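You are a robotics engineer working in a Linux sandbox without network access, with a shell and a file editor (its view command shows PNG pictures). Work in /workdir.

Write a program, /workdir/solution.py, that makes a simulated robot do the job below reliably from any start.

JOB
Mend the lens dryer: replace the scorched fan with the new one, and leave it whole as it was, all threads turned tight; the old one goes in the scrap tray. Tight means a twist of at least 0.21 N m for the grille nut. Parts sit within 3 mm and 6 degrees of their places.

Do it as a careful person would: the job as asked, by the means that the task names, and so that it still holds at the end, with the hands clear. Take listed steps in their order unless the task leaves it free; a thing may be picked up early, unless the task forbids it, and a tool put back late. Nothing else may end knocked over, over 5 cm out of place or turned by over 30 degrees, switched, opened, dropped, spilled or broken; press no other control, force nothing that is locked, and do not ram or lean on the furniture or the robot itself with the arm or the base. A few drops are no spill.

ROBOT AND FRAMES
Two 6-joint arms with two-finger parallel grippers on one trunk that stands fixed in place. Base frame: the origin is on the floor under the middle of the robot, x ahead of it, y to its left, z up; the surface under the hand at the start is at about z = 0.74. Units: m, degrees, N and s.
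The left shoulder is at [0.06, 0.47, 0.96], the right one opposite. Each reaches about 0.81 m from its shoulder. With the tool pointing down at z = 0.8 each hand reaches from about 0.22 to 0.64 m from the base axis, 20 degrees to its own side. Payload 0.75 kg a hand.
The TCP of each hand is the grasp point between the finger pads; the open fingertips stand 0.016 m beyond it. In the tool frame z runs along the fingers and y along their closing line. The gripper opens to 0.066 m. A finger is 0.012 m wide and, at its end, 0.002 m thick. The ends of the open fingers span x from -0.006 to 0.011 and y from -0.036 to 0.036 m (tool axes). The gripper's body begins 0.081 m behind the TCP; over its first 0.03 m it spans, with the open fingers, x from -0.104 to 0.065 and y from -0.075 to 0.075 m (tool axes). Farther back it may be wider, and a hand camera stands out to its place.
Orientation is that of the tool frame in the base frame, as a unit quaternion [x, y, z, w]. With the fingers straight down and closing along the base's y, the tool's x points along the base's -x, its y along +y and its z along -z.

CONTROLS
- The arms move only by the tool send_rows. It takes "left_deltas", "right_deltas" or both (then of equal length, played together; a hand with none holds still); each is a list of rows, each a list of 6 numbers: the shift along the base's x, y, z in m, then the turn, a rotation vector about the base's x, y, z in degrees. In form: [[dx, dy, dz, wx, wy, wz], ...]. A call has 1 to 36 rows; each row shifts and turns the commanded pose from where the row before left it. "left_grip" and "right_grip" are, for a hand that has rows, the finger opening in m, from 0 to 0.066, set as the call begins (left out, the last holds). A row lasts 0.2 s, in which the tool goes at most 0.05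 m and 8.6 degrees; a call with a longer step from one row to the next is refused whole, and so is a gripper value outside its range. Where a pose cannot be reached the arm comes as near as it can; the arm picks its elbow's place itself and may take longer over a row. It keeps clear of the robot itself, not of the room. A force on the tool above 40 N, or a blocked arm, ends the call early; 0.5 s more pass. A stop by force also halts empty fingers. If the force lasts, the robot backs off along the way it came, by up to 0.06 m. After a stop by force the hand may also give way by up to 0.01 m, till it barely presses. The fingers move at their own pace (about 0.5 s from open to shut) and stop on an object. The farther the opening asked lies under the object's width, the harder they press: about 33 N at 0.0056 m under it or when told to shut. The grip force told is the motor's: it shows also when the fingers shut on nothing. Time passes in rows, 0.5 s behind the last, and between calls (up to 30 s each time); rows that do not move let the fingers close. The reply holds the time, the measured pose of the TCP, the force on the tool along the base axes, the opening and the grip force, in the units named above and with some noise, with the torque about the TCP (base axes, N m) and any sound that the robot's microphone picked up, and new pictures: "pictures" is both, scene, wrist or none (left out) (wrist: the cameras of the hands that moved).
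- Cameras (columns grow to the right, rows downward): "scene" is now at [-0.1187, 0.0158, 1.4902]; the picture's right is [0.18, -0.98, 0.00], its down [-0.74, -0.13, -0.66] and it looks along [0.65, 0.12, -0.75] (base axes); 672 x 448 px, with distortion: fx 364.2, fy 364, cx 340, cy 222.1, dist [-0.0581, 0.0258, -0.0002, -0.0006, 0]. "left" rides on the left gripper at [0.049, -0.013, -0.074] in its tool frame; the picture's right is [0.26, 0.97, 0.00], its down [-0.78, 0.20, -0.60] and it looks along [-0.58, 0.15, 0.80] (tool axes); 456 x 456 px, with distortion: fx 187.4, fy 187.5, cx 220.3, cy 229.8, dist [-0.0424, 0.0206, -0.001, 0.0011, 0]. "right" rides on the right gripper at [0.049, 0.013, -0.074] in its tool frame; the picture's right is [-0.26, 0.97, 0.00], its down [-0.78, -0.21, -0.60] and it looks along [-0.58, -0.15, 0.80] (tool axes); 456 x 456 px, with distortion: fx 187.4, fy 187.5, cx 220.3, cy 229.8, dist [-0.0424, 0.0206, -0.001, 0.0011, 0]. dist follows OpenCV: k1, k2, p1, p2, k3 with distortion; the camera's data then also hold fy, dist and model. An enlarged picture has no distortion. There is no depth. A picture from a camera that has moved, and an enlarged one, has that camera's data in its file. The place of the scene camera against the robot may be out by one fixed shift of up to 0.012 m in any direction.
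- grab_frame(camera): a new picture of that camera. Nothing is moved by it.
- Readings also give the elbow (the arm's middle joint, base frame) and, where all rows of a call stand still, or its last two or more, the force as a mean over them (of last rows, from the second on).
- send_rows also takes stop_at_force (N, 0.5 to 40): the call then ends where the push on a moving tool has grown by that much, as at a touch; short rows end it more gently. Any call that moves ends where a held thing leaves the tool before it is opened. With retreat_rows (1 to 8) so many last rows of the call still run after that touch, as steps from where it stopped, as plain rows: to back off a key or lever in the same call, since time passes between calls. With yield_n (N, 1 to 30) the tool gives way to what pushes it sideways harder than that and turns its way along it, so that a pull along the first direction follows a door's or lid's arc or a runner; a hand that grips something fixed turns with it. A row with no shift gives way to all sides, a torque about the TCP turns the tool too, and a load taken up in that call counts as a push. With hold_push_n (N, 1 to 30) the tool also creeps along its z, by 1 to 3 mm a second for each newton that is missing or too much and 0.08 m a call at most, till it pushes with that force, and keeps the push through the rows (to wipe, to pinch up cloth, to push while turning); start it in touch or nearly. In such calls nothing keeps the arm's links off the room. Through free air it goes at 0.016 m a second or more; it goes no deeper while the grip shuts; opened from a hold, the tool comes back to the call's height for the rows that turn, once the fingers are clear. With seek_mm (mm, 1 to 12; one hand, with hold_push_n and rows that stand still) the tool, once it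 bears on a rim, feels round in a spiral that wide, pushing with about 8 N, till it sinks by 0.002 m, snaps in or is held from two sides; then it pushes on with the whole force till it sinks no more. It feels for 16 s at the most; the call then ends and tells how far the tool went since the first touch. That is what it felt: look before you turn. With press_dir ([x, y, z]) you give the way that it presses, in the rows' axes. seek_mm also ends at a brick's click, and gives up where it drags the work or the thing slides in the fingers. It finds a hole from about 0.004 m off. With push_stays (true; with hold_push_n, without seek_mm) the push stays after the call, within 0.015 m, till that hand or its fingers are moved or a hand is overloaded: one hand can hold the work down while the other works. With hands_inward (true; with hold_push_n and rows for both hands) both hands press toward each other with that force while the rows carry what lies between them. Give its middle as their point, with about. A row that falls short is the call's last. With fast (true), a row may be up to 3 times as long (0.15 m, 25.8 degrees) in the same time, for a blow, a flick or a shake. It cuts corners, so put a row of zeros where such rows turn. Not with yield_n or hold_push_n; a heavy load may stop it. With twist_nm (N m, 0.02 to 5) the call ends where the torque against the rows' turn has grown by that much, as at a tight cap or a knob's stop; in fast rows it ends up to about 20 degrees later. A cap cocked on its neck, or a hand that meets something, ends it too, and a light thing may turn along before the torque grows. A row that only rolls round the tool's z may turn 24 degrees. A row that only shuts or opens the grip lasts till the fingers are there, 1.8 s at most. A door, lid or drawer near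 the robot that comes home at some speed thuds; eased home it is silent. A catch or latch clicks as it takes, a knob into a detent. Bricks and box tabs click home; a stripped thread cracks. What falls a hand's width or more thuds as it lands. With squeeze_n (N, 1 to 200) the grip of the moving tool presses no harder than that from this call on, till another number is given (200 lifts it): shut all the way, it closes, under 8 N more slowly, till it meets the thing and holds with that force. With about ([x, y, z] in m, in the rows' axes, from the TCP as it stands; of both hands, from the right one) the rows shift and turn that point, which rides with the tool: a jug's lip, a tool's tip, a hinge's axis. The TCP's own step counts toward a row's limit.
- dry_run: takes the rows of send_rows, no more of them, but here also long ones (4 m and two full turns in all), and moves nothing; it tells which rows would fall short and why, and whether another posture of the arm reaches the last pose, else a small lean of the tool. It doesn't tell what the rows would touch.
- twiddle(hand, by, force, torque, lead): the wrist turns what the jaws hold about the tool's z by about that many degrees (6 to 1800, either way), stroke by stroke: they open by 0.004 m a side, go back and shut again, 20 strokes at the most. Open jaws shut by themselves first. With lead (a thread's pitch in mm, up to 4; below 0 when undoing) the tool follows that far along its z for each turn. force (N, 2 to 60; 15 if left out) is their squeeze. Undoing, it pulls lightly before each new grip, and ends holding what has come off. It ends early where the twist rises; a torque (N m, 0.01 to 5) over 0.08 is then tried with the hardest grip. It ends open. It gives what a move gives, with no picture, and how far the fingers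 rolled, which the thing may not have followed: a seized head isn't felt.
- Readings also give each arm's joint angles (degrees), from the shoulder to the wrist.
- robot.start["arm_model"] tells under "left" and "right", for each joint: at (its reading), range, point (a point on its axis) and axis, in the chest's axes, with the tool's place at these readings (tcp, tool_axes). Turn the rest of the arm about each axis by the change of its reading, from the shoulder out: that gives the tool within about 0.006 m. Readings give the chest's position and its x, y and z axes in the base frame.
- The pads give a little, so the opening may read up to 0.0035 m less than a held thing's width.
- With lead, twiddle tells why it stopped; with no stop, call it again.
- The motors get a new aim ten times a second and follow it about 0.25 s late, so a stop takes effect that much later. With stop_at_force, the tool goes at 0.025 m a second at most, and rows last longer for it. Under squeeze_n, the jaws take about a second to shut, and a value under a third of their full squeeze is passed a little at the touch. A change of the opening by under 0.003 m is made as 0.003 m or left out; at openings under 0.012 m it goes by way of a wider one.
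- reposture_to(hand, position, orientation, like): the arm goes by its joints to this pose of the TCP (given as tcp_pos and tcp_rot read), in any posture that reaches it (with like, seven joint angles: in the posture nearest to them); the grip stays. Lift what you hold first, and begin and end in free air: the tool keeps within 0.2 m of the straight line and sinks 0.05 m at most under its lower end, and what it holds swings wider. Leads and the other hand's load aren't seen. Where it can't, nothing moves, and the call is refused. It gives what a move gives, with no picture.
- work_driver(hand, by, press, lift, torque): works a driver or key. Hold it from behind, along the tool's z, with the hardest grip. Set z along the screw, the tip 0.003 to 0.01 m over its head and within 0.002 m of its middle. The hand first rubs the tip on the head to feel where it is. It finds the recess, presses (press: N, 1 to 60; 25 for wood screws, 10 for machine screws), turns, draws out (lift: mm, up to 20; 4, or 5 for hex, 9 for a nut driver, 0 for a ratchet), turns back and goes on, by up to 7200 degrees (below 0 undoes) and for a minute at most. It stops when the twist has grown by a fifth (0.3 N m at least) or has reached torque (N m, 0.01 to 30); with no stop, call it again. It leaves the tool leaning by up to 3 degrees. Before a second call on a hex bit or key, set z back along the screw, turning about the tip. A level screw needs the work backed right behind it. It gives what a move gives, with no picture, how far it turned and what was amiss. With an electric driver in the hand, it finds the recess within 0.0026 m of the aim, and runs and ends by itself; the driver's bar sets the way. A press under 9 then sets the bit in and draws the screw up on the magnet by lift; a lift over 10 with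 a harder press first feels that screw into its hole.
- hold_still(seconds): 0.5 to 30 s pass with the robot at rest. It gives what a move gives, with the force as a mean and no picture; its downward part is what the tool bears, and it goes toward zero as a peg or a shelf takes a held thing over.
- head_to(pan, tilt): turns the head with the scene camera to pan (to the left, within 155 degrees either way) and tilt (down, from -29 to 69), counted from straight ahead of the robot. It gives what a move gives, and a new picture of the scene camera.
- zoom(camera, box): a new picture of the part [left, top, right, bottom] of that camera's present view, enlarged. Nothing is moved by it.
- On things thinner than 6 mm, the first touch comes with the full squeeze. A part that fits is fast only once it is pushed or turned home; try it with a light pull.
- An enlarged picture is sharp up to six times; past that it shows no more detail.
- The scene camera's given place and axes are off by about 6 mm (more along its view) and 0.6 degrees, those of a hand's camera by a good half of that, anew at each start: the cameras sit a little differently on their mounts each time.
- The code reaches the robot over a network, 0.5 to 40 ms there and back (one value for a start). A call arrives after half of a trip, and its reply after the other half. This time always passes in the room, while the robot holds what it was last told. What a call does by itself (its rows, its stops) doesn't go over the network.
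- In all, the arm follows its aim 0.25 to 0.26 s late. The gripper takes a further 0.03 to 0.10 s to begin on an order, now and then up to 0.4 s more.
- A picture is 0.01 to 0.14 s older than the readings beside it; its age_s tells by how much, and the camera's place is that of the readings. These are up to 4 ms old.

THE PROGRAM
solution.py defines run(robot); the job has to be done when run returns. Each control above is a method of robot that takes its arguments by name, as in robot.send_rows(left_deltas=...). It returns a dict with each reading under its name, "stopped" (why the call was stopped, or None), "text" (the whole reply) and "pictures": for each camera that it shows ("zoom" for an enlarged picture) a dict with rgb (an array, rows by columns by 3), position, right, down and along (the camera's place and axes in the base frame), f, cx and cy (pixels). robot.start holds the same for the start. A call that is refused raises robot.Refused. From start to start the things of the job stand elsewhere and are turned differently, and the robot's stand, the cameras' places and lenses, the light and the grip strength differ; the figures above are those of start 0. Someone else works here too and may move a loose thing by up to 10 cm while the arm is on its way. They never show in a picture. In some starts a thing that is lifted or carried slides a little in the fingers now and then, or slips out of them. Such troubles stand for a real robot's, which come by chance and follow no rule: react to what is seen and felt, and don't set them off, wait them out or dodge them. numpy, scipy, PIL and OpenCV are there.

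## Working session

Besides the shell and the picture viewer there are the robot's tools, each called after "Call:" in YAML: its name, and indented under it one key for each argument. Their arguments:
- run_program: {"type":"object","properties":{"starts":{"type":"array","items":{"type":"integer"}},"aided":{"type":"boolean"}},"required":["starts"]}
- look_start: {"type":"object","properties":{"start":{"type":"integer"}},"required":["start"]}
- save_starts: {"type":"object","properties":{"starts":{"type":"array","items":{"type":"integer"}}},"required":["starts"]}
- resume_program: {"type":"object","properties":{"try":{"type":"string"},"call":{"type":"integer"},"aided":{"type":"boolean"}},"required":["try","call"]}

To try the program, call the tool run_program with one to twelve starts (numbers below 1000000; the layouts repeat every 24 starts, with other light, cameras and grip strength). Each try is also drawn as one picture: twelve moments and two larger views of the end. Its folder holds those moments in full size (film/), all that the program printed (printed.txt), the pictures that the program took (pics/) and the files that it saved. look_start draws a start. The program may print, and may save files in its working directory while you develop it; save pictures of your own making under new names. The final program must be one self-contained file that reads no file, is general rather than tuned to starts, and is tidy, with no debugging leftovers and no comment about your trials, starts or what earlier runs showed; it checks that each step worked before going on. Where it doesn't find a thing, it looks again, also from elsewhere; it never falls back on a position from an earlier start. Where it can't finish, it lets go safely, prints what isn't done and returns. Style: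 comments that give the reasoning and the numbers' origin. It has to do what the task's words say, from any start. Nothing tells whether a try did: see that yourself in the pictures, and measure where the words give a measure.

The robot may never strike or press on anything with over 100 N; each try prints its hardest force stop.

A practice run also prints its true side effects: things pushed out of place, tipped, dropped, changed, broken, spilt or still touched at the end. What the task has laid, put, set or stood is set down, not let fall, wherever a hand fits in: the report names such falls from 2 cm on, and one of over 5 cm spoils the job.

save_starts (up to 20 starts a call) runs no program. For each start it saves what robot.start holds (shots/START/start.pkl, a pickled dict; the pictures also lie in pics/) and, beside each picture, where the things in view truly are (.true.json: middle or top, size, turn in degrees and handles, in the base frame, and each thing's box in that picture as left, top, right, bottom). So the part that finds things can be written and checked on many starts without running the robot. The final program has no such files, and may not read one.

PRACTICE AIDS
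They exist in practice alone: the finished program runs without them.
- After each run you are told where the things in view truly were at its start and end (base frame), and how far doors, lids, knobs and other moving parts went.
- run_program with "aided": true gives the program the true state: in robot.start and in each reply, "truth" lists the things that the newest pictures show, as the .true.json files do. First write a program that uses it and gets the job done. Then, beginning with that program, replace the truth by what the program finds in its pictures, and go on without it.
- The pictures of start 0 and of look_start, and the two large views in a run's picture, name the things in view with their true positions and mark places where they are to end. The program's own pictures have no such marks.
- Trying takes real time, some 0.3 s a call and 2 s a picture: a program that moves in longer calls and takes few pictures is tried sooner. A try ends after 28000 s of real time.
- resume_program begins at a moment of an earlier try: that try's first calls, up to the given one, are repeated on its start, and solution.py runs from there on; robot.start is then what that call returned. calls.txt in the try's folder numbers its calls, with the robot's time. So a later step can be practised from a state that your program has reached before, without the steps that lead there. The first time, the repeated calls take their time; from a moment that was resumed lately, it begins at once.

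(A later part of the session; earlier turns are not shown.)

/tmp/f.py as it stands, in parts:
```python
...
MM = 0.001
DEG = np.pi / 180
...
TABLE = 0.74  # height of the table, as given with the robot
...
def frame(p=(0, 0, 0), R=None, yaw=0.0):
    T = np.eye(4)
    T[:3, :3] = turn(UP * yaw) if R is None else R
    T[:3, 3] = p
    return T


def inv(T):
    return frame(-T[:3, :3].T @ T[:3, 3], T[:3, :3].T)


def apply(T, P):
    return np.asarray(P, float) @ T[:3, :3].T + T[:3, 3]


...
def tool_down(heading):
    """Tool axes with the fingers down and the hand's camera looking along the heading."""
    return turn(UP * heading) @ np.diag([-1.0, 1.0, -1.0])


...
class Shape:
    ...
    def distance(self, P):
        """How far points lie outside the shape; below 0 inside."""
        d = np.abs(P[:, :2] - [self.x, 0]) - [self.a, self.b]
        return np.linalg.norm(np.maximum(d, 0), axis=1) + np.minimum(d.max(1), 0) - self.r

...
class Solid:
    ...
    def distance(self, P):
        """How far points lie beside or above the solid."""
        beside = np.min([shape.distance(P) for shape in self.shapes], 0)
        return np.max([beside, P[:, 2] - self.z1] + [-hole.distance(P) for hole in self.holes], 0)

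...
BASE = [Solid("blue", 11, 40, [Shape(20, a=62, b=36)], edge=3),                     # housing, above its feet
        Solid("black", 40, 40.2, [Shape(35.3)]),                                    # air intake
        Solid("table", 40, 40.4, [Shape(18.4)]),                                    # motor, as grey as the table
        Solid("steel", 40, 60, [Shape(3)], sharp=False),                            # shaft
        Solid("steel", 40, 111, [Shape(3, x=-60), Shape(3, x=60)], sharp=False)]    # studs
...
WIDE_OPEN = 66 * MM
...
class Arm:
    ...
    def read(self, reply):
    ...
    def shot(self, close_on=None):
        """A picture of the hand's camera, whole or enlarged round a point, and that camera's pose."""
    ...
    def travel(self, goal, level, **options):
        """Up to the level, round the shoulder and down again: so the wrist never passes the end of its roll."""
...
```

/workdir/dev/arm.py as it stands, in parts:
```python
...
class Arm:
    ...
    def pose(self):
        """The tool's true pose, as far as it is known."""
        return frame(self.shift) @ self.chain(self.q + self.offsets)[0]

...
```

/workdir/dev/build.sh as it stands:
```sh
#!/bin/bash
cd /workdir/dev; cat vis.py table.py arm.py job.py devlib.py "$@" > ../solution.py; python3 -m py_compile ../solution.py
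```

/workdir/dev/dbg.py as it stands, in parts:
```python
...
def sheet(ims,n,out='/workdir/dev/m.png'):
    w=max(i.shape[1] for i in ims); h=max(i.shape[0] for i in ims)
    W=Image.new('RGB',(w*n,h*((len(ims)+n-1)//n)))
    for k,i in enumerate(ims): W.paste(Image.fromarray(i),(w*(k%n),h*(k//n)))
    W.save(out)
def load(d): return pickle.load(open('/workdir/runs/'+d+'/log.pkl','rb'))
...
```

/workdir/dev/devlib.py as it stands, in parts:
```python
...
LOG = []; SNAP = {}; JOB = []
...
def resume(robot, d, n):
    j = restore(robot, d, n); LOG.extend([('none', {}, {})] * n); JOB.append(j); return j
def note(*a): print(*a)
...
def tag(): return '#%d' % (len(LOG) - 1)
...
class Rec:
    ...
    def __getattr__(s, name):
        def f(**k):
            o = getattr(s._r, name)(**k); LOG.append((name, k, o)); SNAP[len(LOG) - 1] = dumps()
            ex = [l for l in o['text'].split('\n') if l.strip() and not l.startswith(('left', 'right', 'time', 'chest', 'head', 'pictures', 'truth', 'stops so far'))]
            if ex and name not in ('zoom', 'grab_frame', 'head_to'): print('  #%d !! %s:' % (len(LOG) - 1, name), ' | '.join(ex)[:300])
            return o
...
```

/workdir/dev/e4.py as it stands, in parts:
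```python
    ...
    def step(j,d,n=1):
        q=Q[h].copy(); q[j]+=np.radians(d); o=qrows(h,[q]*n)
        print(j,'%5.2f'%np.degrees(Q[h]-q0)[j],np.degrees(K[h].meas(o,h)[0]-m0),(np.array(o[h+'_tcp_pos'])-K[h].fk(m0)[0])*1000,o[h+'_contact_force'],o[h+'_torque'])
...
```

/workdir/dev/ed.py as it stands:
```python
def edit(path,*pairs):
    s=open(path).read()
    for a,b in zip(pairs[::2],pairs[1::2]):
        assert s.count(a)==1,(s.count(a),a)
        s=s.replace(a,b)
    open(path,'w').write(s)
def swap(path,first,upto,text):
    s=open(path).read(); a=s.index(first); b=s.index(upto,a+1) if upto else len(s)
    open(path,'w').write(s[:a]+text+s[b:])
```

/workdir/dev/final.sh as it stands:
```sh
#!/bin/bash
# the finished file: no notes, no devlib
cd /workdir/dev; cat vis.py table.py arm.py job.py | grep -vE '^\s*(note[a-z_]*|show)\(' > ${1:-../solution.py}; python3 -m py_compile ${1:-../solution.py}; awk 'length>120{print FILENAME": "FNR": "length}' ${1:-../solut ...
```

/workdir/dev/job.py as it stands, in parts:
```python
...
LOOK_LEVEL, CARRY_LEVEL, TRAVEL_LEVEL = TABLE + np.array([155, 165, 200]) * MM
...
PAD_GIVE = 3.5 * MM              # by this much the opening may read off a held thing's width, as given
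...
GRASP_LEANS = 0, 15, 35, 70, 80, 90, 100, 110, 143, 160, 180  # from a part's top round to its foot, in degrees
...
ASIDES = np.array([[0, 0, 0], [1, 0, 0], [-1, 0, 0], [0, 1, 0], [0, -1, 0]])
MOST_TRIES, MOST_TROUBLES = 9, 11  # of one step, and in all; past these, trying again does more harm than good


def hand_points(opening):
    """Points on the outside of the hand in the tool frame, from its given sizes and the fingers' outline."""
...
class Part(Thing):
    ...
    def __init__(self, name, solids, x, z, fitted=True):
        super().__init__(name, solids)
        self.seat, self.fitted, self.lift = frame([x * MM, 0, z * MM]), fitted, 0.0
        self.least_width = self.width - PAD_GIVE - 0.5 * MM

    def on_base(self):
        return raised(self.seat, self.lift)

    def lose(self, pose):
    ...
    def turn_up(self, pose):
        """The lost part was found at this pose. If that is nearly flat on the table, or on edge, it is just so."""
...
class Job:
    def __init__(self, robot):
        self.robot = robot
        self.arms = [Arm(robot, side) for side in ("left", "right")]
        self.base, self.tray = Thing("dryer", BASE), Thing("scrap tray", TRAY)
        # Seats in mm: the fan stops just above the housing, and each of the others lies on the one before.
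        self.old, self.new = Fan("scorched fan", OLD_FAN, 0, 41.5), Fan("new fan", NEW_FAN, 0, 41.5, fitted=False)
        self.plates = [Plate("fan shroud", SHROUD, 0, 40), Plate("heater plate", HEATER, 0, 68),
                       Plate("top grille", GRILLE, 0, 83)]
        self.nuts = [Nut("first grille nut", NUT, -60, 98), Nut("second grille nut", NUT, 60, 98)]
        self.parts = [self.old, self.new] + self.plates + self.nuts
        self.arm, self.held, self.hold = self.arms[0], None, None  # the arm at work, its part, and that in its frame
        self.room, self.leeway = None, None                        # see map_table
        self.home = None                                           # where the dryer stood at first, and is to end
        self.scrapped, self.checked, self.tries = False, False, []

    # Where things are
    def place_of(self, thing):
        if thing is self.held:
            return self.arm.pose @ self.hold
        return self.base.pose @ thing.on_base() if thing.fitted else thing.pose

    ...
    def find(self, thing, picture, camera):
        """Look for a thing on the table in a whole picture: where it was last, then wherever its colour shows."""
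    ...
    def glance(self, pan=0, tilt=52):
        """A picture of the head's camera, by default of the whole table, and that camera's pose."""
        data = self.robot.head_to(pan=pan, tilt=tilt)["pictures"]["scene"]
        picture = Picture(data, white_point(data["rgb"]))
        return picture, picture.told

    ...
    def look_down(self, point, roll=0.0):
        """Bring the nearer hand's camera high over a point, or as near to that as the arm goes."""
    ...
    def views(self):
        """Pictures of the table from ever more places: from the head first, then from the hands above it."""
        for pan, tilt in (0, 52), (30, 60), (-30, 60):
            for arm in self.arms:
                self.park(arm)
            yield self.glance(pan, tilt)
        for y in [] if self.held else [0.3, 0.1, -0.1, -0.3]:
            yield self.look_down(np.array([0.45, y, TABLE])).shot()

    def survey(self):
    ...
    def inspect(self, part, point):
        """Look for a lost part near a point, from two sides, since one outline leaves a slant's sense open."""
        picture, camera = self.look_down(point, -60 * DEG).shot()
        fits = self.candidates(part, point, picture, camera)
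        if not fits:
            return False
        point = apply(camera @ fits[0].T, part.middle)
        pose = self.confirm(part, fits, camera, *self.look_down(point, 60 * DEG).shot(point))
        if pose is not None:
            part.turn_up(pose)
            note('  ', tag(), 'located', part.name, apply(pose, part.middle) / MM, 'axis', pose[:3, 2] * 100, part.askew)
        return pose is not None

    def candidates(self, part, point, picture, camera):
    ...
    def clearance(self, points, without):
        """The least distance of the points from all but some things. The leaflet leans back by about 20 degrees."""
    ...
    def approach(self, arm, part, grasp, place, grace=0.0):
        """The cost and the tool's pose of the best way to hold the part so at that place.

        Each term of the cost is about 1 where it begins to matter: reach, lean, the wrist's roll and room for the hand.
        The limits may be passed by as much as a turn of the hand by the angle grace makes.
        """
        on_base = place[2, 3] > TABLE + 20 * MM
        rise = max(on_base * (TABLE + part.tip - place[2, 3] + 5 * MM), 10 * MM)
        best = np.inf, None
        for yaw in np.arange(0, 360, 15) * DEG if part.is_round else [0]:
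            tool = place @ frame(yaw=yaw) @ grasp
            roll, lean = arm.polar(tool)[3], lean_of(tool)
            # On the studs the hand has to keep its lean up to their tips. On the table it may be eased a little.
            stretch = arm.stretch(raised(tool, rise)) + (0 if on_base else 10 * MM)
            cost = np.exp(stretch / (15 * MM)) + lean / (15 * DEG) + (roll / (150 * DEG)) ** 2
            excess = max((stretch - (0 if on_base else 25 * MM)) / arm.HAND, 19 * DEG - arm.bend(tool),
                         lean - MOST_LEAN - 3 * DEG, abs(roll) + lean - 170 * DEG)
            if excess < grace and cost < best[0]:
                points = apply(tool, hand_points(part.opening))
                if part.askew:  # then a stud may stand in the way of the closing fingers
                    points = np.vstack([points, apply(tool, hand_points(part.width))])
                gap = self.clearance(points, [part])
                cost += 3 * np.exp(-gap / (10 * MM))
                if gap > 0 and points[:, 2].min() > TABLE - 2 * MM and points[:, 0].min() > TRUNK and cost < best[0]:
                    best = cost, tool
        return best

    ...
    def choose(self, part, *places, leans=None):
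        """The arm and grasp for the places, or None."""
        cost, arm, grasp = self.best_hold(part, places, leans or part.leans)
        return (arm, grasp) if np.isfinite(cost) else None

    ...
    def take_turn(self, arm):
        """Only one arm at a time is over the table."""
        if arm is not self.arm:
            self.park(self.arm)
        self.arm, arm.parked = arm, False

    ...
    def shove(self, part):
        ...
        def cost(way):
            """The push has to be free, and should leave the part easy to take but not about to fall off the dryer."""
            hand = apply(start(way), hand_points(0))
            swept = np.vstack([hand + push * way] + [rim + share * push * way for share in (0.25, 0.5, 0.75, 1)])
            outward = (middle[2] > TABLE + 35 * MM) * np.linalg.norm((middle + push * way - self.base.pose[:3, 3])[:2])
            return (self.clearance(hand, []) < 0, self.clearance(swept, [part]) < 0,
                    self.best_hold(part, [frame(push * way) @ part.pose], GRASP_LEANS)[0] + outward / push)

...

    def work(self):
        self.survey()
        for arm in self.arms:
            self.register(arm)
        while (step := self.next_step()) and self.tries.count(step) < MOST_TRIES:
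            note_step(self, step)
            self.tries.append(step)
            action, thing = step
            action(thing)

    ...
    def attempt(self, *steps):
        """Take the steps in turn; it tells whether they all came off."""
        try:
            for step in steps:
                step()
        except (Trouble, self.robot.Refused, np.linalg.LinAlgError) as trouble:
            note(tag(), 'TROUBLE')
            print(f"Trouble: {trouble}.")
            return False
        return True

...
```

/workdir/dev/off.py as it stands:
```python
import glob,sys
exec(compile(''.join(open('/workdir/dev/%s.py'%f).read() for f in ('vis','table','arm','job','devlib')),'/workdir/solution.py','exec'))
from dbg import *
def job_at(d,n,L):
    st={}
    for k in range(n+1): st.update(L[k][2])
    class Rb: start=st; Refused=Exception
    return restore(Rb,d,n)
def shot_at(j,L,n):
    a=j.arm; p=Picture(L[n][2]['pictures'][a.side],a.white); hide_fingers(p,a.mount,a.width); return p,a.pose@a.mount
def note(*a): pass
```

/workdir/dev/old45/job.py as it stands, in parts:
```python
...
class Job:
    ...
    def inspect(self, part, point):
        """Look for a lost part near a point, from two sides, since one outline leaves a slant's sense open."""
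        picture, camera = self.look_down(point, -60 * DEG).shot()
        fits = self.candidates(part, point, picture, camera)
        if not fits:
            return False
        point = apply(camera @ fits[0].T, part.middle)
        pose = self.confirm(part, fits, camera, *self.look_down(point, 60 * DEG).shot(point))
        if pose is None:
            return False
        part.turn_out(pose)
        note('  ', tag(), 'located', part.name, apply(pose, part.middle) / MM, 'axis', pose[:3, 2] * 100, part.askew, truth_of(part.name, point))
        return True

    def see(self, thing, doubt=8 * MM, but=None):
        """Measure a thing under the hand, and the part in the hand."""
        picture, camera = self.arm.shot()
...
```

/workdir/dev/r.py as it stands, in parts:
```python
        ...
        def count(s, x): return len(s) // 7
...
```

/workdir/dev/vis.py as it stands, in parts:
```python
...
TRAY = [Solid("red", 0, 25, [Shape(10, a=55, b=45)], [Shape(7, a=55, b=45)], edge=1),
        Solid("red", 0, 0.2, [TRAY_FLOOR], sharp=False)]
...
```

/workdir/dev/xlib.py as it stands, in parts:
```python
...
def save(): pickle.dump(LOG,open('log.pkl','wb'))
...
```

View /workdir/dev/m.png

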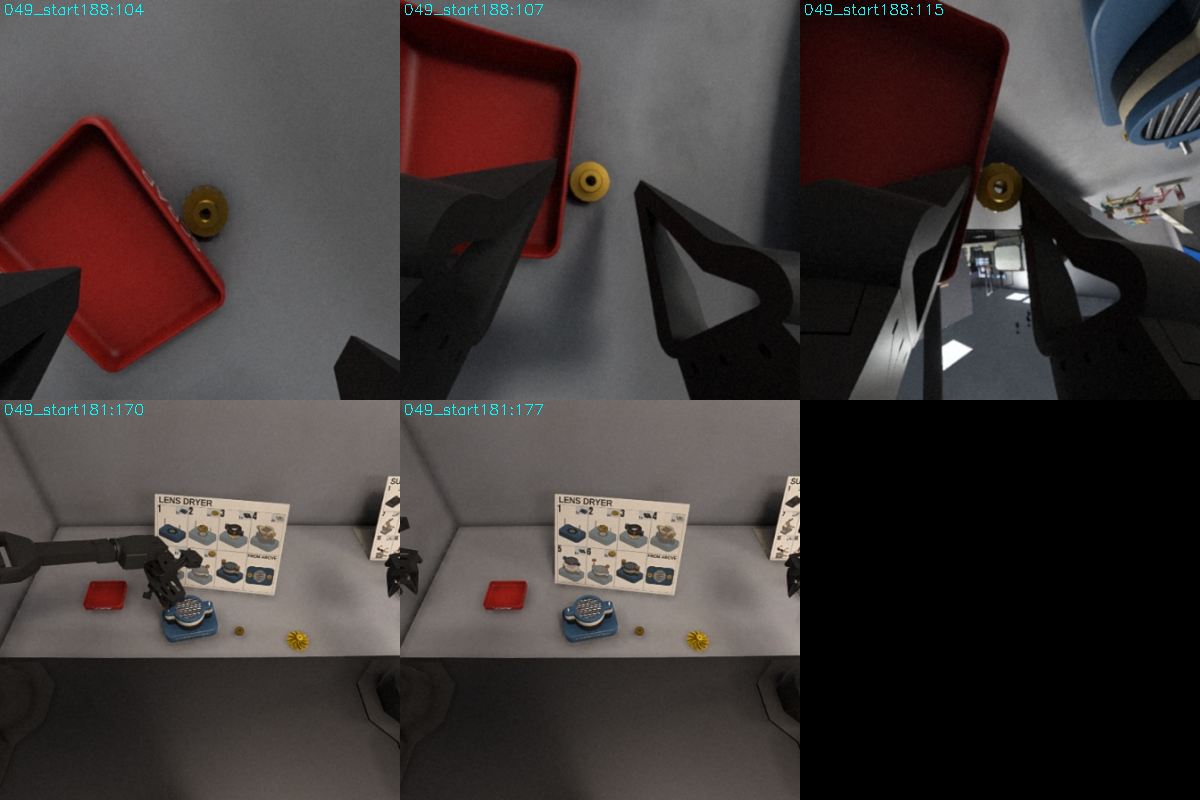

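```bash
cd /workdir/dev && cat > e45.py <<'EOF'
from off import *
L=load(sys.argv[1]); a,b=int(sys.argv[2]),int(sys.argv[3]); ims=[]
for n in range(a,b):
    if L[n][0] in ('grab_frame','head_to'):
        im=list(L[n][2]['pictures'].values())[0]['rgb']
        im=(255*(im/255.)**0.6).astype(np.uint8); im=cv2.resize(im,(456,int(456*im.shape[0]/im.shape[1])),interpolation=cv2.INTER_AREA); cv2.putText(im,str(n),(3,14),0,0.5,(0,255,255)); ims.append(im)
print(len(ims)); sheet(ims[:12],4)
EOF
python3 e45.py 049_start181 178 229
```

```text
15
```

View /workdir/dev/m.png

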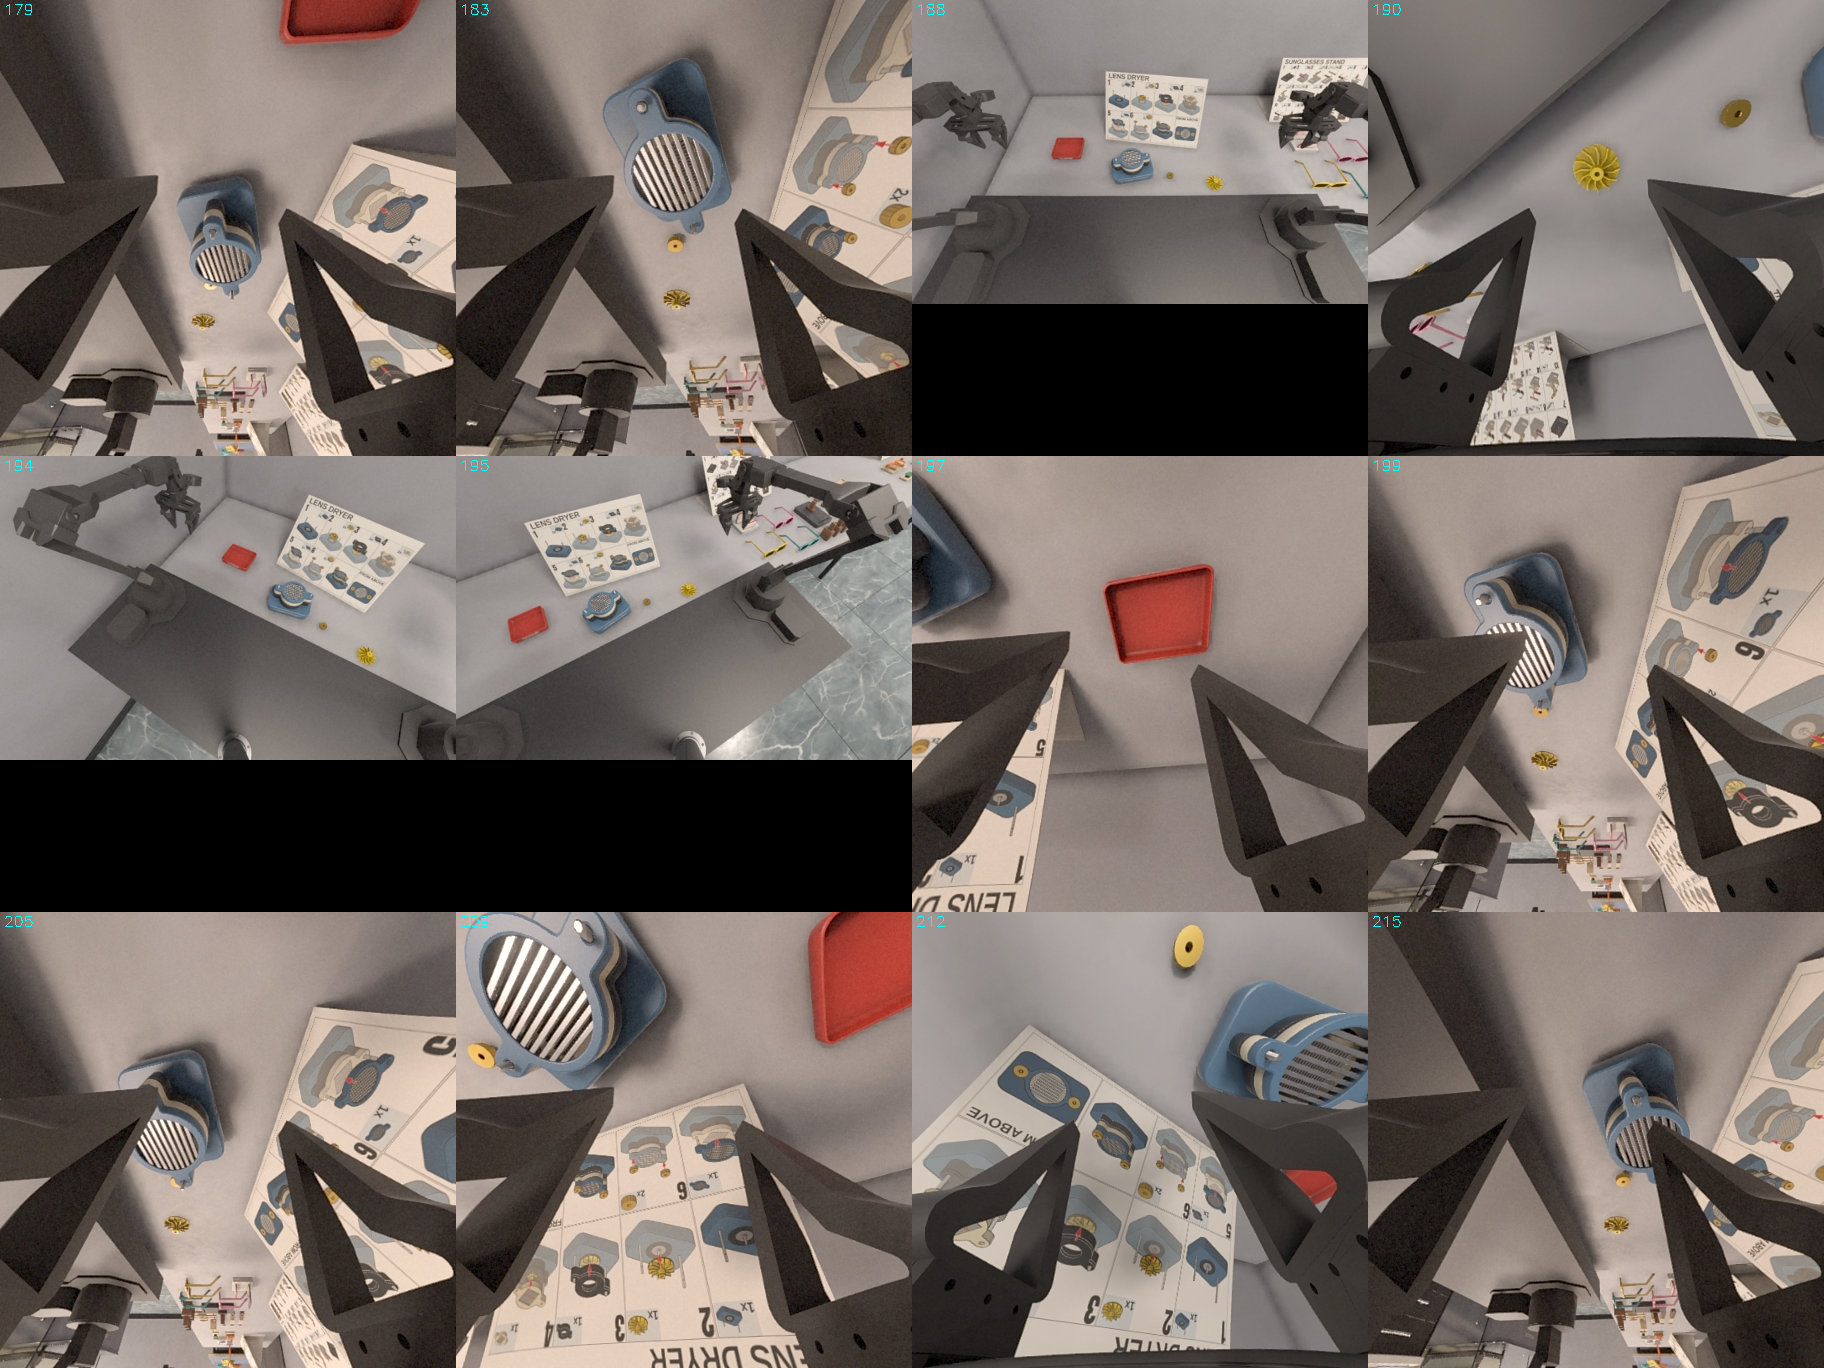

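```bash
cd /workdir/dev && cat > x50.py <<'EOF'


def main(robot):
    j = resume(robot, '049_start181', 177) if os.path.exists('/workdir/runs/049_start181/snap.pkl') else Job(robot)
    j.glance()
    print([(t['name'], t.get('centre')) for t in LOG[-1][2].get('truth', []) if 'nut' in t['name']])
    arm = j.arms[0]; j.take_turn(arm)
    for x, y, az in (0.3, 0.5, -90), (0.3, 0.42, 120), (0.3, 0.25, 90), (0.32, 0.3, -170), (0.32, 0.1, -170):
        arm.travel(frame([x, y, TRAVEL_LEVEL], tool_down(az * DEG)), TRAVEL_LEVEL, grip=WIDE_OPEN)
        arm.shot()
        print(tag(), [(t['name'], t.get('centre')) for t in LOG[-1][2].get('truth', []) if 'nut' in t['name']])
    arm.travel(frame([0.3, 0.3, TABLE + 0.04], tool_down(-170 * DEG)), TRAVEL_LEVEL); arm.shot()
    print(tag(), [(t['name'], t.get('centre')) for t in LOG[-1][2].get('truth', []) if 'nut' in t['name']])
EOF
./build.sh x50.py; sed -n '176,180p' /workdir/runs/049_start181/calls.txt | cut -c1-100
```

```text
176 297.2 s send_rows
177 298.2 s head_to
178 303.3 s send_rows
179 303.3 s grab_frame
180 328.9 s send_rows
```

Call:
resume_program:
  try: "049_start181"
  call: 177
  aided: true

```text
start 181: the program ran to its end; ended at 328 s after 15 calls; force stops 0; side effects: ld nut0 is still touched; picture: runs/050_start181/film.png
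truly, at the start (base frame, m): dryer base middle [0.336, 0.055, 0.795], turned -79.0 degrees; new fan middle [0.274, -0.283, 0.752], turned -73.0 degrees; fan shroud middle [0.335, 0.055, 0.794], turned -79.0 degrees; heater plate middle [0.335, 0.055, 0.815], turned -79.0 degrees; top grille middle [0.335, 0.055, 0.83], turned -79.0 degrees; grille nut middle [0.324, 0.114, 0.845], turned -79.0 degrees; grille nut middle [0.347, -0.004, 0.845], turned -79.0 degrees; scrap top [0.447, 0.34, 0.744], turned -90.0 degrees; leaflet middle [0.573, -0.042, 0.873], turned -98.0 degrees; scrap tray middle [0.447, 0.34, 0.752], turned -90.0 degrees
truly, at the end (base frame, m): dryer base middle [0.334, 0.05, 0.795], turned -79.0 degrees; new fan middle [0.274, -0.283, 0.752], turned -73.0 degrees; fan shroud middle [0.334, 0.05, 0.794], turned -79.0 degrees; heater plate middle [0.334, 0.05, 0.815], turned -79.0 degrees; top grille middle [0.334, 0.05, 0.83], turned -79.0 degrees; grille nut middle [0.305, -0.105, 0.747], turned 133.0 degrees; scrap top [0.447, 0.34, 0.744], turned -90.0 degrees; scrap tray middle [0.447, 0.34, 0.752], turned -90.0 degrees; yellow show sunglasses left temple middle [0.32, -0.671, 0.767], turned to -0.0 degrees (shut 88.0, open 0.0); show sunglasses middle [0.247, -0.74, 0.762], turned -90.0 degrees; small mirror middle [0.492, -0.74, 0.784], turned -90.0 degrees; yellow show sunglasses right temple middle [0.323, -0.809, 0.767], turned to 0.0 degrees (shut 88.0, open 0.0); teal show sunglasses left temple middle [0.27, -0.846, 0.766], turned to -0.0 degrees (shut 88.0, open 0.0)
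truly, parts that move: yellow show sunglasses left temple turns from 88 (shut) to 0 (open) degrees: -0 at the start, -0 to -0 on the way, -0 at the end; yellow show sunglasses right temple turns from 88 (shut) to 0 (open) degrees: 0 at the start, 0 to 0 on the way, 0 at the end; teal show sunglasses left temple turns from 88 (shut) to 0 (open) degrees: -0 at the start, -0 to -0 on the way, -0 at the end
```

```bash
cd /workdir/dev; cat /workdir/runs/050_start181/out.txt | cut -c1-200; python3 e45.py 050_start181 179 193; python3 -c "
from PIL import Image
im=Image.open('/workdir/dev/m.png'); im.resize((im.width*3//4,im.height*3//4)).save('/workdir/dev/m.png')"
```

```text
[('grille nut', [0.0, 0.11, 0.147]), ('grille nut', [0.305, -0.105, 0.747])]
#180 [('grille nut', [0.0, 0.11, 0.147]), ('grille nut', [0.305, -0.105, 0.747])]
#182 [('grille nut', [0.0, 0.11, 0.147]), ('grille nut', [0.305, -0.105, 0.747])]
#184 [('grille nut', [0.0, 0.11, 0.147]), ('grille nut', [0.305, -0.105, 0.747])]
#187 [('grille nut', [0.0, 0.11, 0.147]), ('grille nut', [0.305, -0.105, 0.747])]
#189 [('grille nut', [0.0, 0.11, 0.147]), ('grille nut', [0.305, -0.105, 0.747])]
#191 [('grille nut', [0.0, 0.11, 0.147]), ('grille nut', [0.305, -0.105, 0.747])]Traceback (most recent call last):
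  File "/workdir/dev/e45.py", line 4, in <module>
    if L[n][0] in ('grab_frame','head_to'):
       ~^^^
IndexError: list index out of range
```

View /workdir/dev/m.png

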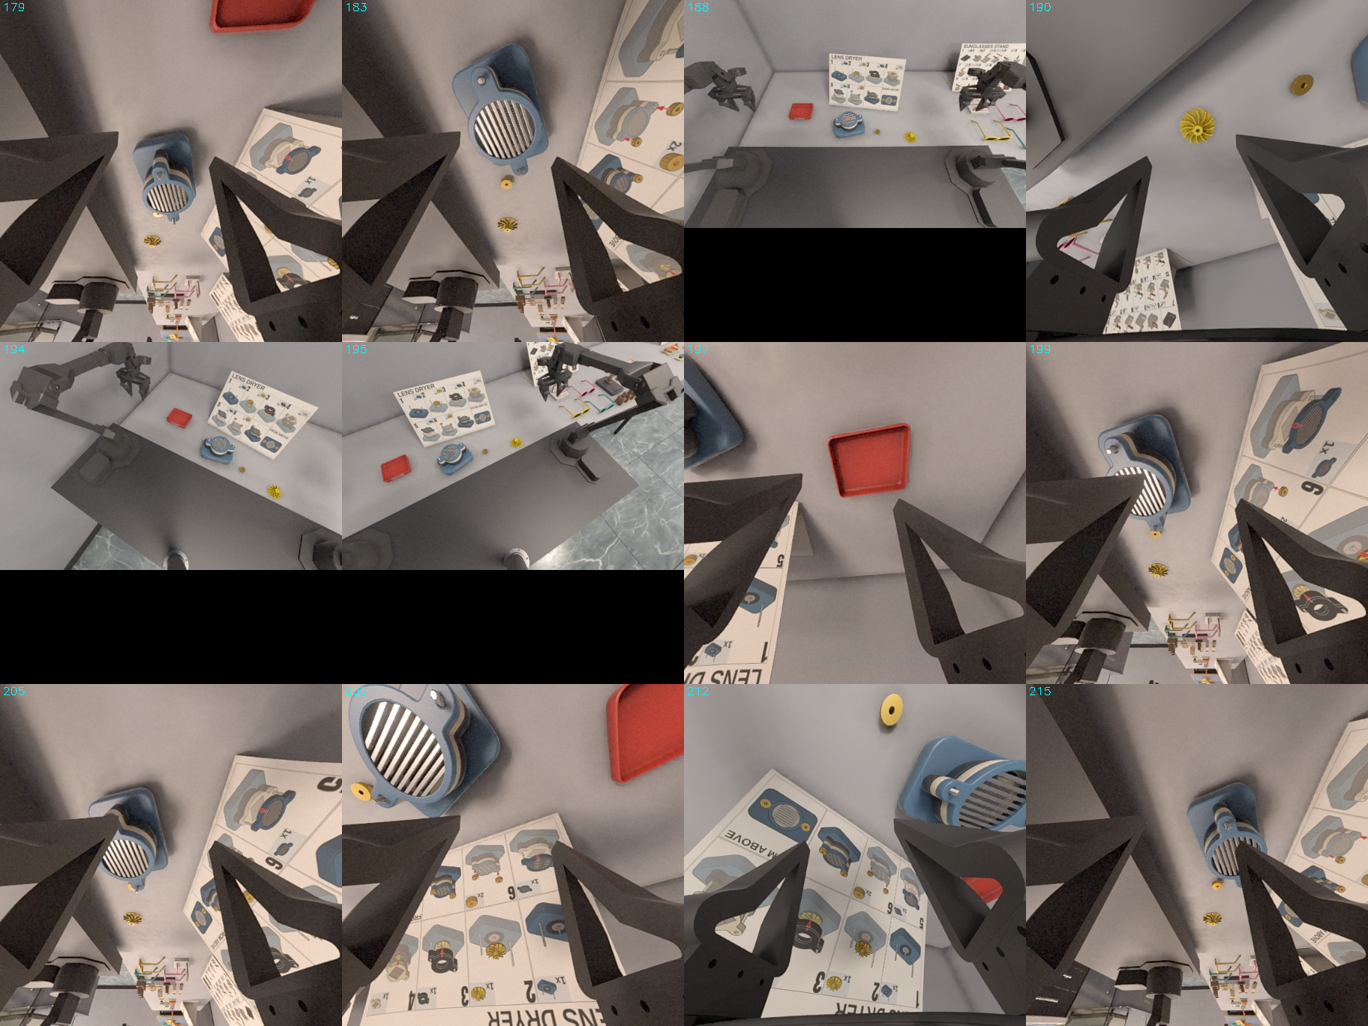

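```bash
cd /workdir/dev && cat dr.py; python3 dr.py 038 039 040 045 047 049 2>&1 | cut -c1-170
```

```text
import sys,glob,re,numpy as np
out=[]
for r in sys.argv[1:]:
  for d in sorted(glob.glob('/workdir/runs/%s*'%r)):
    P=[[float(x) for x in m[1].split()[:2]]+[float(m[2])] for m in re.finditer(r'see dryer \S+ \[([^]]*)\] y(\S+)',open(d+'/out.txt').read())]
    P=np.array(P[2:]); D=P-P[0]; out.append('%s %.0f/%.0f'%(d.split('start')[1],np.hypot(*D[-1,:2]),D[-1,2]))
print('; '.join(out))
100 15/12; 101 11/8; 102 2/-2; 104 17/21; 105 4/-3; 106 13/-13; 107 4/-0; 108 21/16; 109 9/8; 110 2/-3; 97 10/-3; 98 19/17; 101 3/3; 102 11/3; 105 2/-1; 110 20/-3; 111 10
```

```bash
cd /workdir/dev && cat > e46.py <<'EOF'
from off import *
import re
# what happens to a part once it has fallen: what was under it, and how far it went
for r in sys.argv[1:]:
  for D in sorted(glob.glob('/workdir/runs/%s*'%r)):
    d=D.split('/')[-1]
    try: txt=open(D+'/out.txt').read()
    except: continue
    ms=list(re.finditer(r'#(\d+) TROUBLE\nTrouble: [^\n]*(held thing left|lost its hold)',txt))
    if not ms: continue
    L=load(d)
    for m in ms:
        n=int(m[1]); j=job_at(d,n,L); p=j.held
        if p is None or 'nut' not in p.name: continue
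        P=j.place_of(p); loc=apply(inv(j.base.pose),P[:3,3])
        edge=BASE[0].shapes[0].distance(loc[None])[0]
        e=re.search(r'located '+p.name+r' \[([^]]*)\] axis \[([^]]*)\]',txt[m.end():])
        end=np.array(e[1].split(),float) if e else None
        print(d[-12:],'height %3.0f beyond housing edge %4.0f'%(loc[2]/MM,edge/MM),('went',(end[:2]-P[:2,3]/MM).round(),'z %.0f up %s'%(end[2]-740,e[2].split()[2])) if e else 'not found')
EOF
python3 e46.py 037 038 039 040 045 047 048 049 2>&1 | cut -c1-150
```

```text
038_start110 height 121 beyond housing edge  -22 ('went', array([-18.0,  30.0]), 'z 106 up -99.5')
038_start110 height 140 beyond housing edge   77 ('went', array([ -6.0, -62.0]), 'z 12 up -0.5')
039_start102 height 153 beyond housing edge   86 ('went', array([2.0, 2.0]), 'z 13 up 98.6')
040_start122 height 105 beyond housing edge   62 ('went', array([49.0,  3.0]), 'z 8 up -99.9')
040_start123 height  42 beyond housing edge   91 ('went', array([-1.0, -5.0]), 'z 13 up 98.8')
040_start123 height 177 beyond housing edge   91 ('went', array([ 127.0, -160.0]), 'z 9 up -98.5')
045_start131 height 111 beyond housing edge   75 ('went', array([-37.0,  24.0]), 'z 8 up -99.9')
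045_start131 height 138 beyond housing edge   96 ('went', array([-61.0, -15.0]), 'z 9 up -99.9')
045_start136 height 124 beyond housing edge   90 ('went', array([-39.0, -28.0]), 'z 7 up -96.1')
045_start138 height 131 beyond housing edge   57 ('went', array([-70.0,   7.0]), 'z 6 up -96.1')
048_start161 height 133 beyond housing edge   67 ('went', array([-172.0,   97.0]), 'z 10 up -4.9')
048_start168 height 132 beyond housing edge   35 ('went', array([-0.0, 92.0]), 'z 94 up 19.5')
049_start172 height 122 beyond housing edge   70 ('went', array([-21.0, -80.0]), 'z 10 up 100.0')
049_start173 height 103 beyond housing edge   72 ('went', array([-0.0, -1.0]), 'z 9 up 100.0')
049_start175 height 142 beyond housing edge   24 ('went', array([66.0, 12.0]), 'z 48 up -99.8')
049_start177 height 141 beyond housing edge   84 ('went', array([108.0, 133.0]), 'z 7 up -99.7')
049_start177 height  41 beyond housing edge   67 ('went', array([53.0, 40.0]), 'z 8 up -99.8')
049_start181 height 130 beyond housing edge   42 not found
049_start188 height 138 beyond housing edge   15 ('went', array([ 37.0, 157.0]), 'z 7 up -99.8')
049_start188 height  37 beyond housing edge   75 not found
```

```bash
cd /workdir/dev && mkdir -p old49 && cp vis.py table.py arm.py job.py old49/ && cat > f51.py <<'EOF'
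from ed import *
edit('job.py',
"""                if part.askew:  # then a stud may stand in the way of the closing fingers
                    points = np.vstack([points, apply(tool, hand_points(part.width))])
""",
"""                if part.askew or not on_base:  # the fingers might pinch a stud or the tray's wall along with the part
                    points = np.vstack([points, apply(tool, part.closing_points)])
""",
"""        self.least_width = self.width - PAD_GIVE - 0.5 * MM
""",
"""        self.least_width = self.width - PAD_GIVE - 0.5 * MM
        # The fingertips' way as they close, in the tool frame. It goes on into the part, whose place is a little unsure.
        ys = np.arange(self.width / 4, self.opening / 2, 1.5 * MM)
        self.closing_points = np.array([[x * MM, y, z * MM] for x in (-6, 0, 5, 11) for y in [*ys, *-ys] for z in (6, 16)])
""",
"""        for y in [] if self.held else [0.3, 0.1, -0.1, -0.3]:
            yield self.look_down(np.array([0.45, y, TABLE])).shot()
""",
"""        if not self.held:  # the nearer row is for the table's edge, which the trunk hides from the head
            for x, y in itertools.product((0.45, 0.27), (0.3, 0.1, -0.1, -0.3)):
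                yield self.look_down(np.array([x, y, TABLE])).shot()
""")
EOF
python3 f51.py; cat > e47.py <<'EOF'
from off import *
d='049_start188'; L=load(d); j=job_at(d,105,L); p=j.nuts[0]
print(p.askew,p.pose[:3,3]/MM, 'tray gap', [s.distance(apply(inv(j.tray.pose)@p.pose,[p.middle]))/MM for s in TRAY])
P=p.pose
for dx in (-4,0,3,6):
  p.pose=frame([dx*MM,0,0])@P
  for lean in GRASP_LEANS:
    if c:=j.choose(p,p.pose,leans={lean,-lean}):
        cost,tool=j.approach(c[0],p,c[1],p.pose); print(dx,lean,c[0].side,round(cost,1),'y',tool[:3,1].round(2),'z',tool[:3,2].round(2),'gap',j.clearance(apply(tool,hand_points(p.opening)),[p])/MM); break
  else: print(dx,'none')
EOF
python3 e47.py; grep -n "TRAY" vis.py
```

```text
True [372.8 358.1 755.2] tray gap [array([22.8]), array([24.8])]
-4 160 left 3.4 y [0.1 1.0 0.0] z [-0.3  0.0 -0.9] gap 3.974368065493722
0 143 left 5.4 y [0.1 1.0 0.0] z [-0.6  0.1 -0.8] gap 0.37023570728845434
3 160 left 4.0 y [-0.1  1.0 -0.0] z [-0.3 -0.1 -0.9] gap 1.1378208134174215
6 160 left 4.0 y [0.1 1.0 0.0] z [-0.3  0.0 -0.9] gap 1.1378208134173105
251:TRAY_FLOOR = Shape(8, a=55, b=45)
252:TRAY = [Solid("red", 0, 25, [Shape(10, a=55, b=45)], [Shape(7, a=55, b=45)], edge=1),
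253:        Solid("red", 0, 0.2, [TRAY_FLOOR], sharp=False)]
```

```bash
cd /workdir/dev && cat > f52.py <<'EOF'
from ed import *
edit('job.py',
"""        if pose is not None:
            part.turn_up(pose)
            note('  ', tag(), 'located', part.name, apply(pose, part.middle) / MM, 'axis', pose[:3, 2] * 100, part.askew)
        return pose is not None
""",
"""        if pose is None:
            return False
        part.turn_up(pose)
        note('  ', tag(), 'located', part.name, apply(pose, part.middle) / MM, 'axis', pose[:3, 2] * 100, part.askew)
        if np.linalg.norm((pose - self.tray.last)[:2, 3]) < 0.12:  # the gap to its wall shows best from one place
            self.find(self.tray, *self.arm.shot())
        return True
""",
"""        # The fingertips' way as they close, in the tool frame. It goes on into the part, whose place is a little unsure.
        ys = np.arange(self.width / 4, self.opening / 2, 1.5 * MM)
        self.closing_points = np.array([[x * MM, y, z * MM] for x in (-6, 0, 5, 11) for y in [*ys, *-ys] for z in (6, 16)])
""",
"""        # The fingertips' way as they close, in the tool frame. It goes on into the part, whose place may be a bit off.
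        ys = np.arange(self.width / 4, self.opening / 2, 1.5 * MM) / MM
        self.closing_points = np.array(list(itertools.product((-6, 0, 5, 11), [*ys, *-ys], (6, 16)))) * MM
""",
"""MOST_TRIES, MOST_TROUBLES = 9, 11  # of one step, and in all; past these, trying again does more harm than good
""",
"""# Tries of one step, troubles in all, and the same trouble in a row: past these, going on does more harm than good.
MOST_TRIES, MOST_TROUBLES, MOST_REPEATS = 9, 12, 3
""",
"""        self.scrapped, self.checked, self.tries = False, False, []
""",
"""        self.scrapped, self.checked = False, False
        self.tries, self.troubles = [], []
""",
"""            print(f"Trouble: {trouble}.")
""",
"""            print(f"Trouble: {trouble}.")
            self.troubles.append(str(trouble))
""")
EOF
python3 f52.py; sed -i 's/(-4,0,3,6)/(8,9,10,12)/' e47.py; python3 e47.py; for d in /workdir/runs/04[0-9]_* /workdir/runs/03[89]_*; do [ -f $d/out.txt ] && grep '^Trouble' $d/out.txt | uniq -c | awk -v d=$(basename $d) '$1>=2{print d,$0}' | cut -c1-120; done
```

```text
True [372.8 358.1 755.2] tray gap [array([22.8]), array([24.8])]
8 180 left 2.6 y [0.1 1.0 0.0] z [ 0.0 -0.0 -1.0] gap 1.4930599391789148
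9 160 left 4.2 y [-0.1  1.0 -0.0] z [-0.3 -0.1 -0.9] gap 0.4279993684758254
10 none
12 none
040_start125       2 Trouble: the scrap tray is not where it was.
045_start110       4 Trouble: the heater plate is nowhere to be seen.
045_start110       5 Trouble: no hand gets at the heater plate.
048_start160       3 Trouble: injected drop.
048_start160       2 Trouble: the second grille nut is nowhere to be seen.
048_start162       3 Trouble: injected drop.
048_start163       3 Trouble: injected drop.
048_start164       2 Trouble: the top grille is nowhere to be seen.
048_start165       2 Trouble: injected drop.
048_start166       2 Trouble: injected drop.
048_start166       2 Trouble: injected drop.
048_start166       3 Trouble: the heater plate catches on its way down.
048_start167       3 Trouble: injected drop.
048_start168       2 Trouble: the first grille nut is not where it was.
048_start169       3 Trouble: injected drop.
048_start170       3 Trouble: no hand gets at the fan shroud.
048_start171       2 Trouble: injected drop.
048_start171       2 Trouble: the dryer is nowhere to be seen.
049_start181       9 Trouble: the first grille nut is nowhere to be seen.
049_start188       8 Trouble: the first grille nut is nowhere to be seen.
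038_start101       2 Trouble: the fan shroud is not where it was.
038_start101       2 Trouble: the fan shroud is not where it was.
038_start102       2 Trouble: the fan shroud is not where it was.
038_start102       4 Trouble: the fingers did not close on the fan shroud.
038_start105       6 Trouble: the heater plate is not where it was.
038_start109       2 Trouble: the fan shroud is not where it was.
038_start110       4 Trouble: no hand gets at the first grille nut.
038_start97       3 Trouble: the fan shroud is not where it was.
039_start110       3 Trouble: the heater plate does not come off.
039_start113       2 Trouble: the fan shroud does not come off.
```

```bash
cd /workdir/dev && cat > f53.py <<'EOF'
from ed import *
edit('job.py',
"""# Tries of one step, troubles in all, and the same trouble in a row: past these, going on does more harm than good.
MOST_TRIES, MOST_TROUBLES, MOST_REPEATS = 9, 12, 3
""",
"""# Tries of one step, vain searches in a row, and troubles in all: past these, going on does more harm than good.
MOST_TRIES, MOST_SEARCHES, MOST_TROUBLES = 9, 3, 12
""",
"""        self.scrapped, self.checked = False, False
        self.tries, self.troubles = [], []
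""",
"""        self.scrapped, self.checked, self.tries = False, False, []
""",
"""            self.troubles.append(str(trouble))
""","",
"""    def work(self):
""",
"""    def is_worth_trying(self, step):
        in_vain = step[0] == self.locate and self.tries[-MOST_SEARCHES:] == [step] * MOST_SEARCHES
        return self.tries.count(step) < MOST_TRIES and not in_vain

    def work(self):
""",
"""and self.tries.count(step) < MOST_TRIES:
""","""and self.is_worth_trying(step):
""",
"""            swept = np.vstack([hand + push * way] + [rim + share * push * way for share in (0.25, 0.5, 0.75, 1)])
""",
"""            shifts = np.linspace(way, 4 * way, 7)[:, None] * push / 4
            hand_way, rim_way = (self.clearance(np.vstack(points + shifts), [part]) for points in (hand, rim))
""",
"""            return (self.clearance(hand, []) < 0, self.clearance(swept, [part]) < 0,
""",
"""            return (min(self.clearance(hand, []), hand_way) < 0, rim_way < 0,
""")
EOF
python3 f53.py; cat e35.py; python3 e35.py 2>&1 | tail -12
```

```text
from off import *
import time, off
d='047_start139'; L=load(d)
for n,k,z in (181,2,83),(207,1,68):
  j=job_at(d,n,L); g=j.plates[k]
  for y,yaw,x in (23,6,0),(16,0,0),(-17,2,8),(30,0,0),(38,0,0),(0,16,0),(0,30,0):
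    g.lose(j.base.pose); g.turn_up(j.base.pose@frame([x*MM,y*MM,z*MM],yaw=yaw*DEG)); t=time.time()
    b=j.base.pose; j.base.pose=None; fr=j.is_free(j.base,b); j.base.pose=b
    print(y,yaw,[int(j.choose(g,g.pose,leans={l,-l}) is not None) for l in (0,15,35)], fr, end=' ')
    j.hover=lambda *a,**k:1/0
    off.note=lambda *a:print(*a,end=' ')
    try: j.shove(g)
    except ZeroDivisionError: print('%.1f s'%(time.time()-t))
print(len(g.outline), np.linalg.norm(np.diff(g.outline,axis=0),axis=1)[:3]/MM)
30 0 [0, 0, 0] True    shove [ 0.9 -0.5 -0.0] (np.False_, np.False_, np.float64(3.1418445768712755)) [406.5 138.7 845.3] 0.2 s
38 0 [1, 1, 1] True    shove [ 0.9 -0.5 -0.0] (np.False_, np.False_, np.float64(3.5745807346030167)) [414.0 141.3 845.3] 0.2 s
0 16 [0, 0, 0] True    shove [ 0.9  0.5 -0.0] (np.False_, np.True_, np.float64(2.651521148873665)) [304.0 120.6 845.3] 0.2 s
0 30 [0, 0, 0] True    shove [-0.3 -0.9  0.0] (np.False_, np.False_, np.float64(2.9328089646703677)) [424.6  68.3 845.3] 0.2 s
23 6 [0, 0, 0] True    shove [ 0.6  0.8 -0.0] (np.False_, np.False_, np.float64(4.034173994376762)) [333.4  95.9 830.2] 0.2 s
16 0 [0, 0, 0] True    shove [ 0.6  0.8 -0.0] (np.False_, np.False_, np.float64(4.461769467532934)) [326.8  93.6 830.3] 0.2 s
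-17 2 [0, 0, 0] True    shove [ 0.7 -0.8 -0.0] (np.False_, np.False_, np.float64(3.6251720370965907)) [383.0 106.0 830.3] 0.2 s
30 0 [0, 0, 0] True    shove [ 0.9 -0.5 -0.0] (np.False_, np.False_, np.float64(3.0905987708686613)) [406.4 138.8 830.2] 0.2 s
38 0 [1, 1, 1] True    shove [ 0.9 -0.5 -0.0] (np.False_, np.False_, np.float64(3.5875278584288868)) [413.9 141.5 830.2] 0.2 s
0 16 [0, 0, 0] True    shove [ 0.9  0.5 -0.0] (np.False_, np.True_, np.float64(2.6256388812163105)) [303.1 121.4 830.3] 0.2 s
0 30 [0, 0, 0] True    shove [-0.6 -0.8  0.0] (np.False_, np.False_, np.float64(3.243283798677818)) [437.1  42.7 830.3] 0.2 s
129 [4.5 4.5 4.5]
```

```bash
cd /workdir/dev && ./final.sh /tmp/f.py && ./build.sh && tail -3 ../solution.py | cut -c1-80
```

```text
    finally:
        if JOB: SNAP['maps'] = JOB[0].room, JOB[0].leeway
        pickle.dump(LOG, open('log.pkl', 'wb')); pickle.dump(SNAP, open('snap.pk
```

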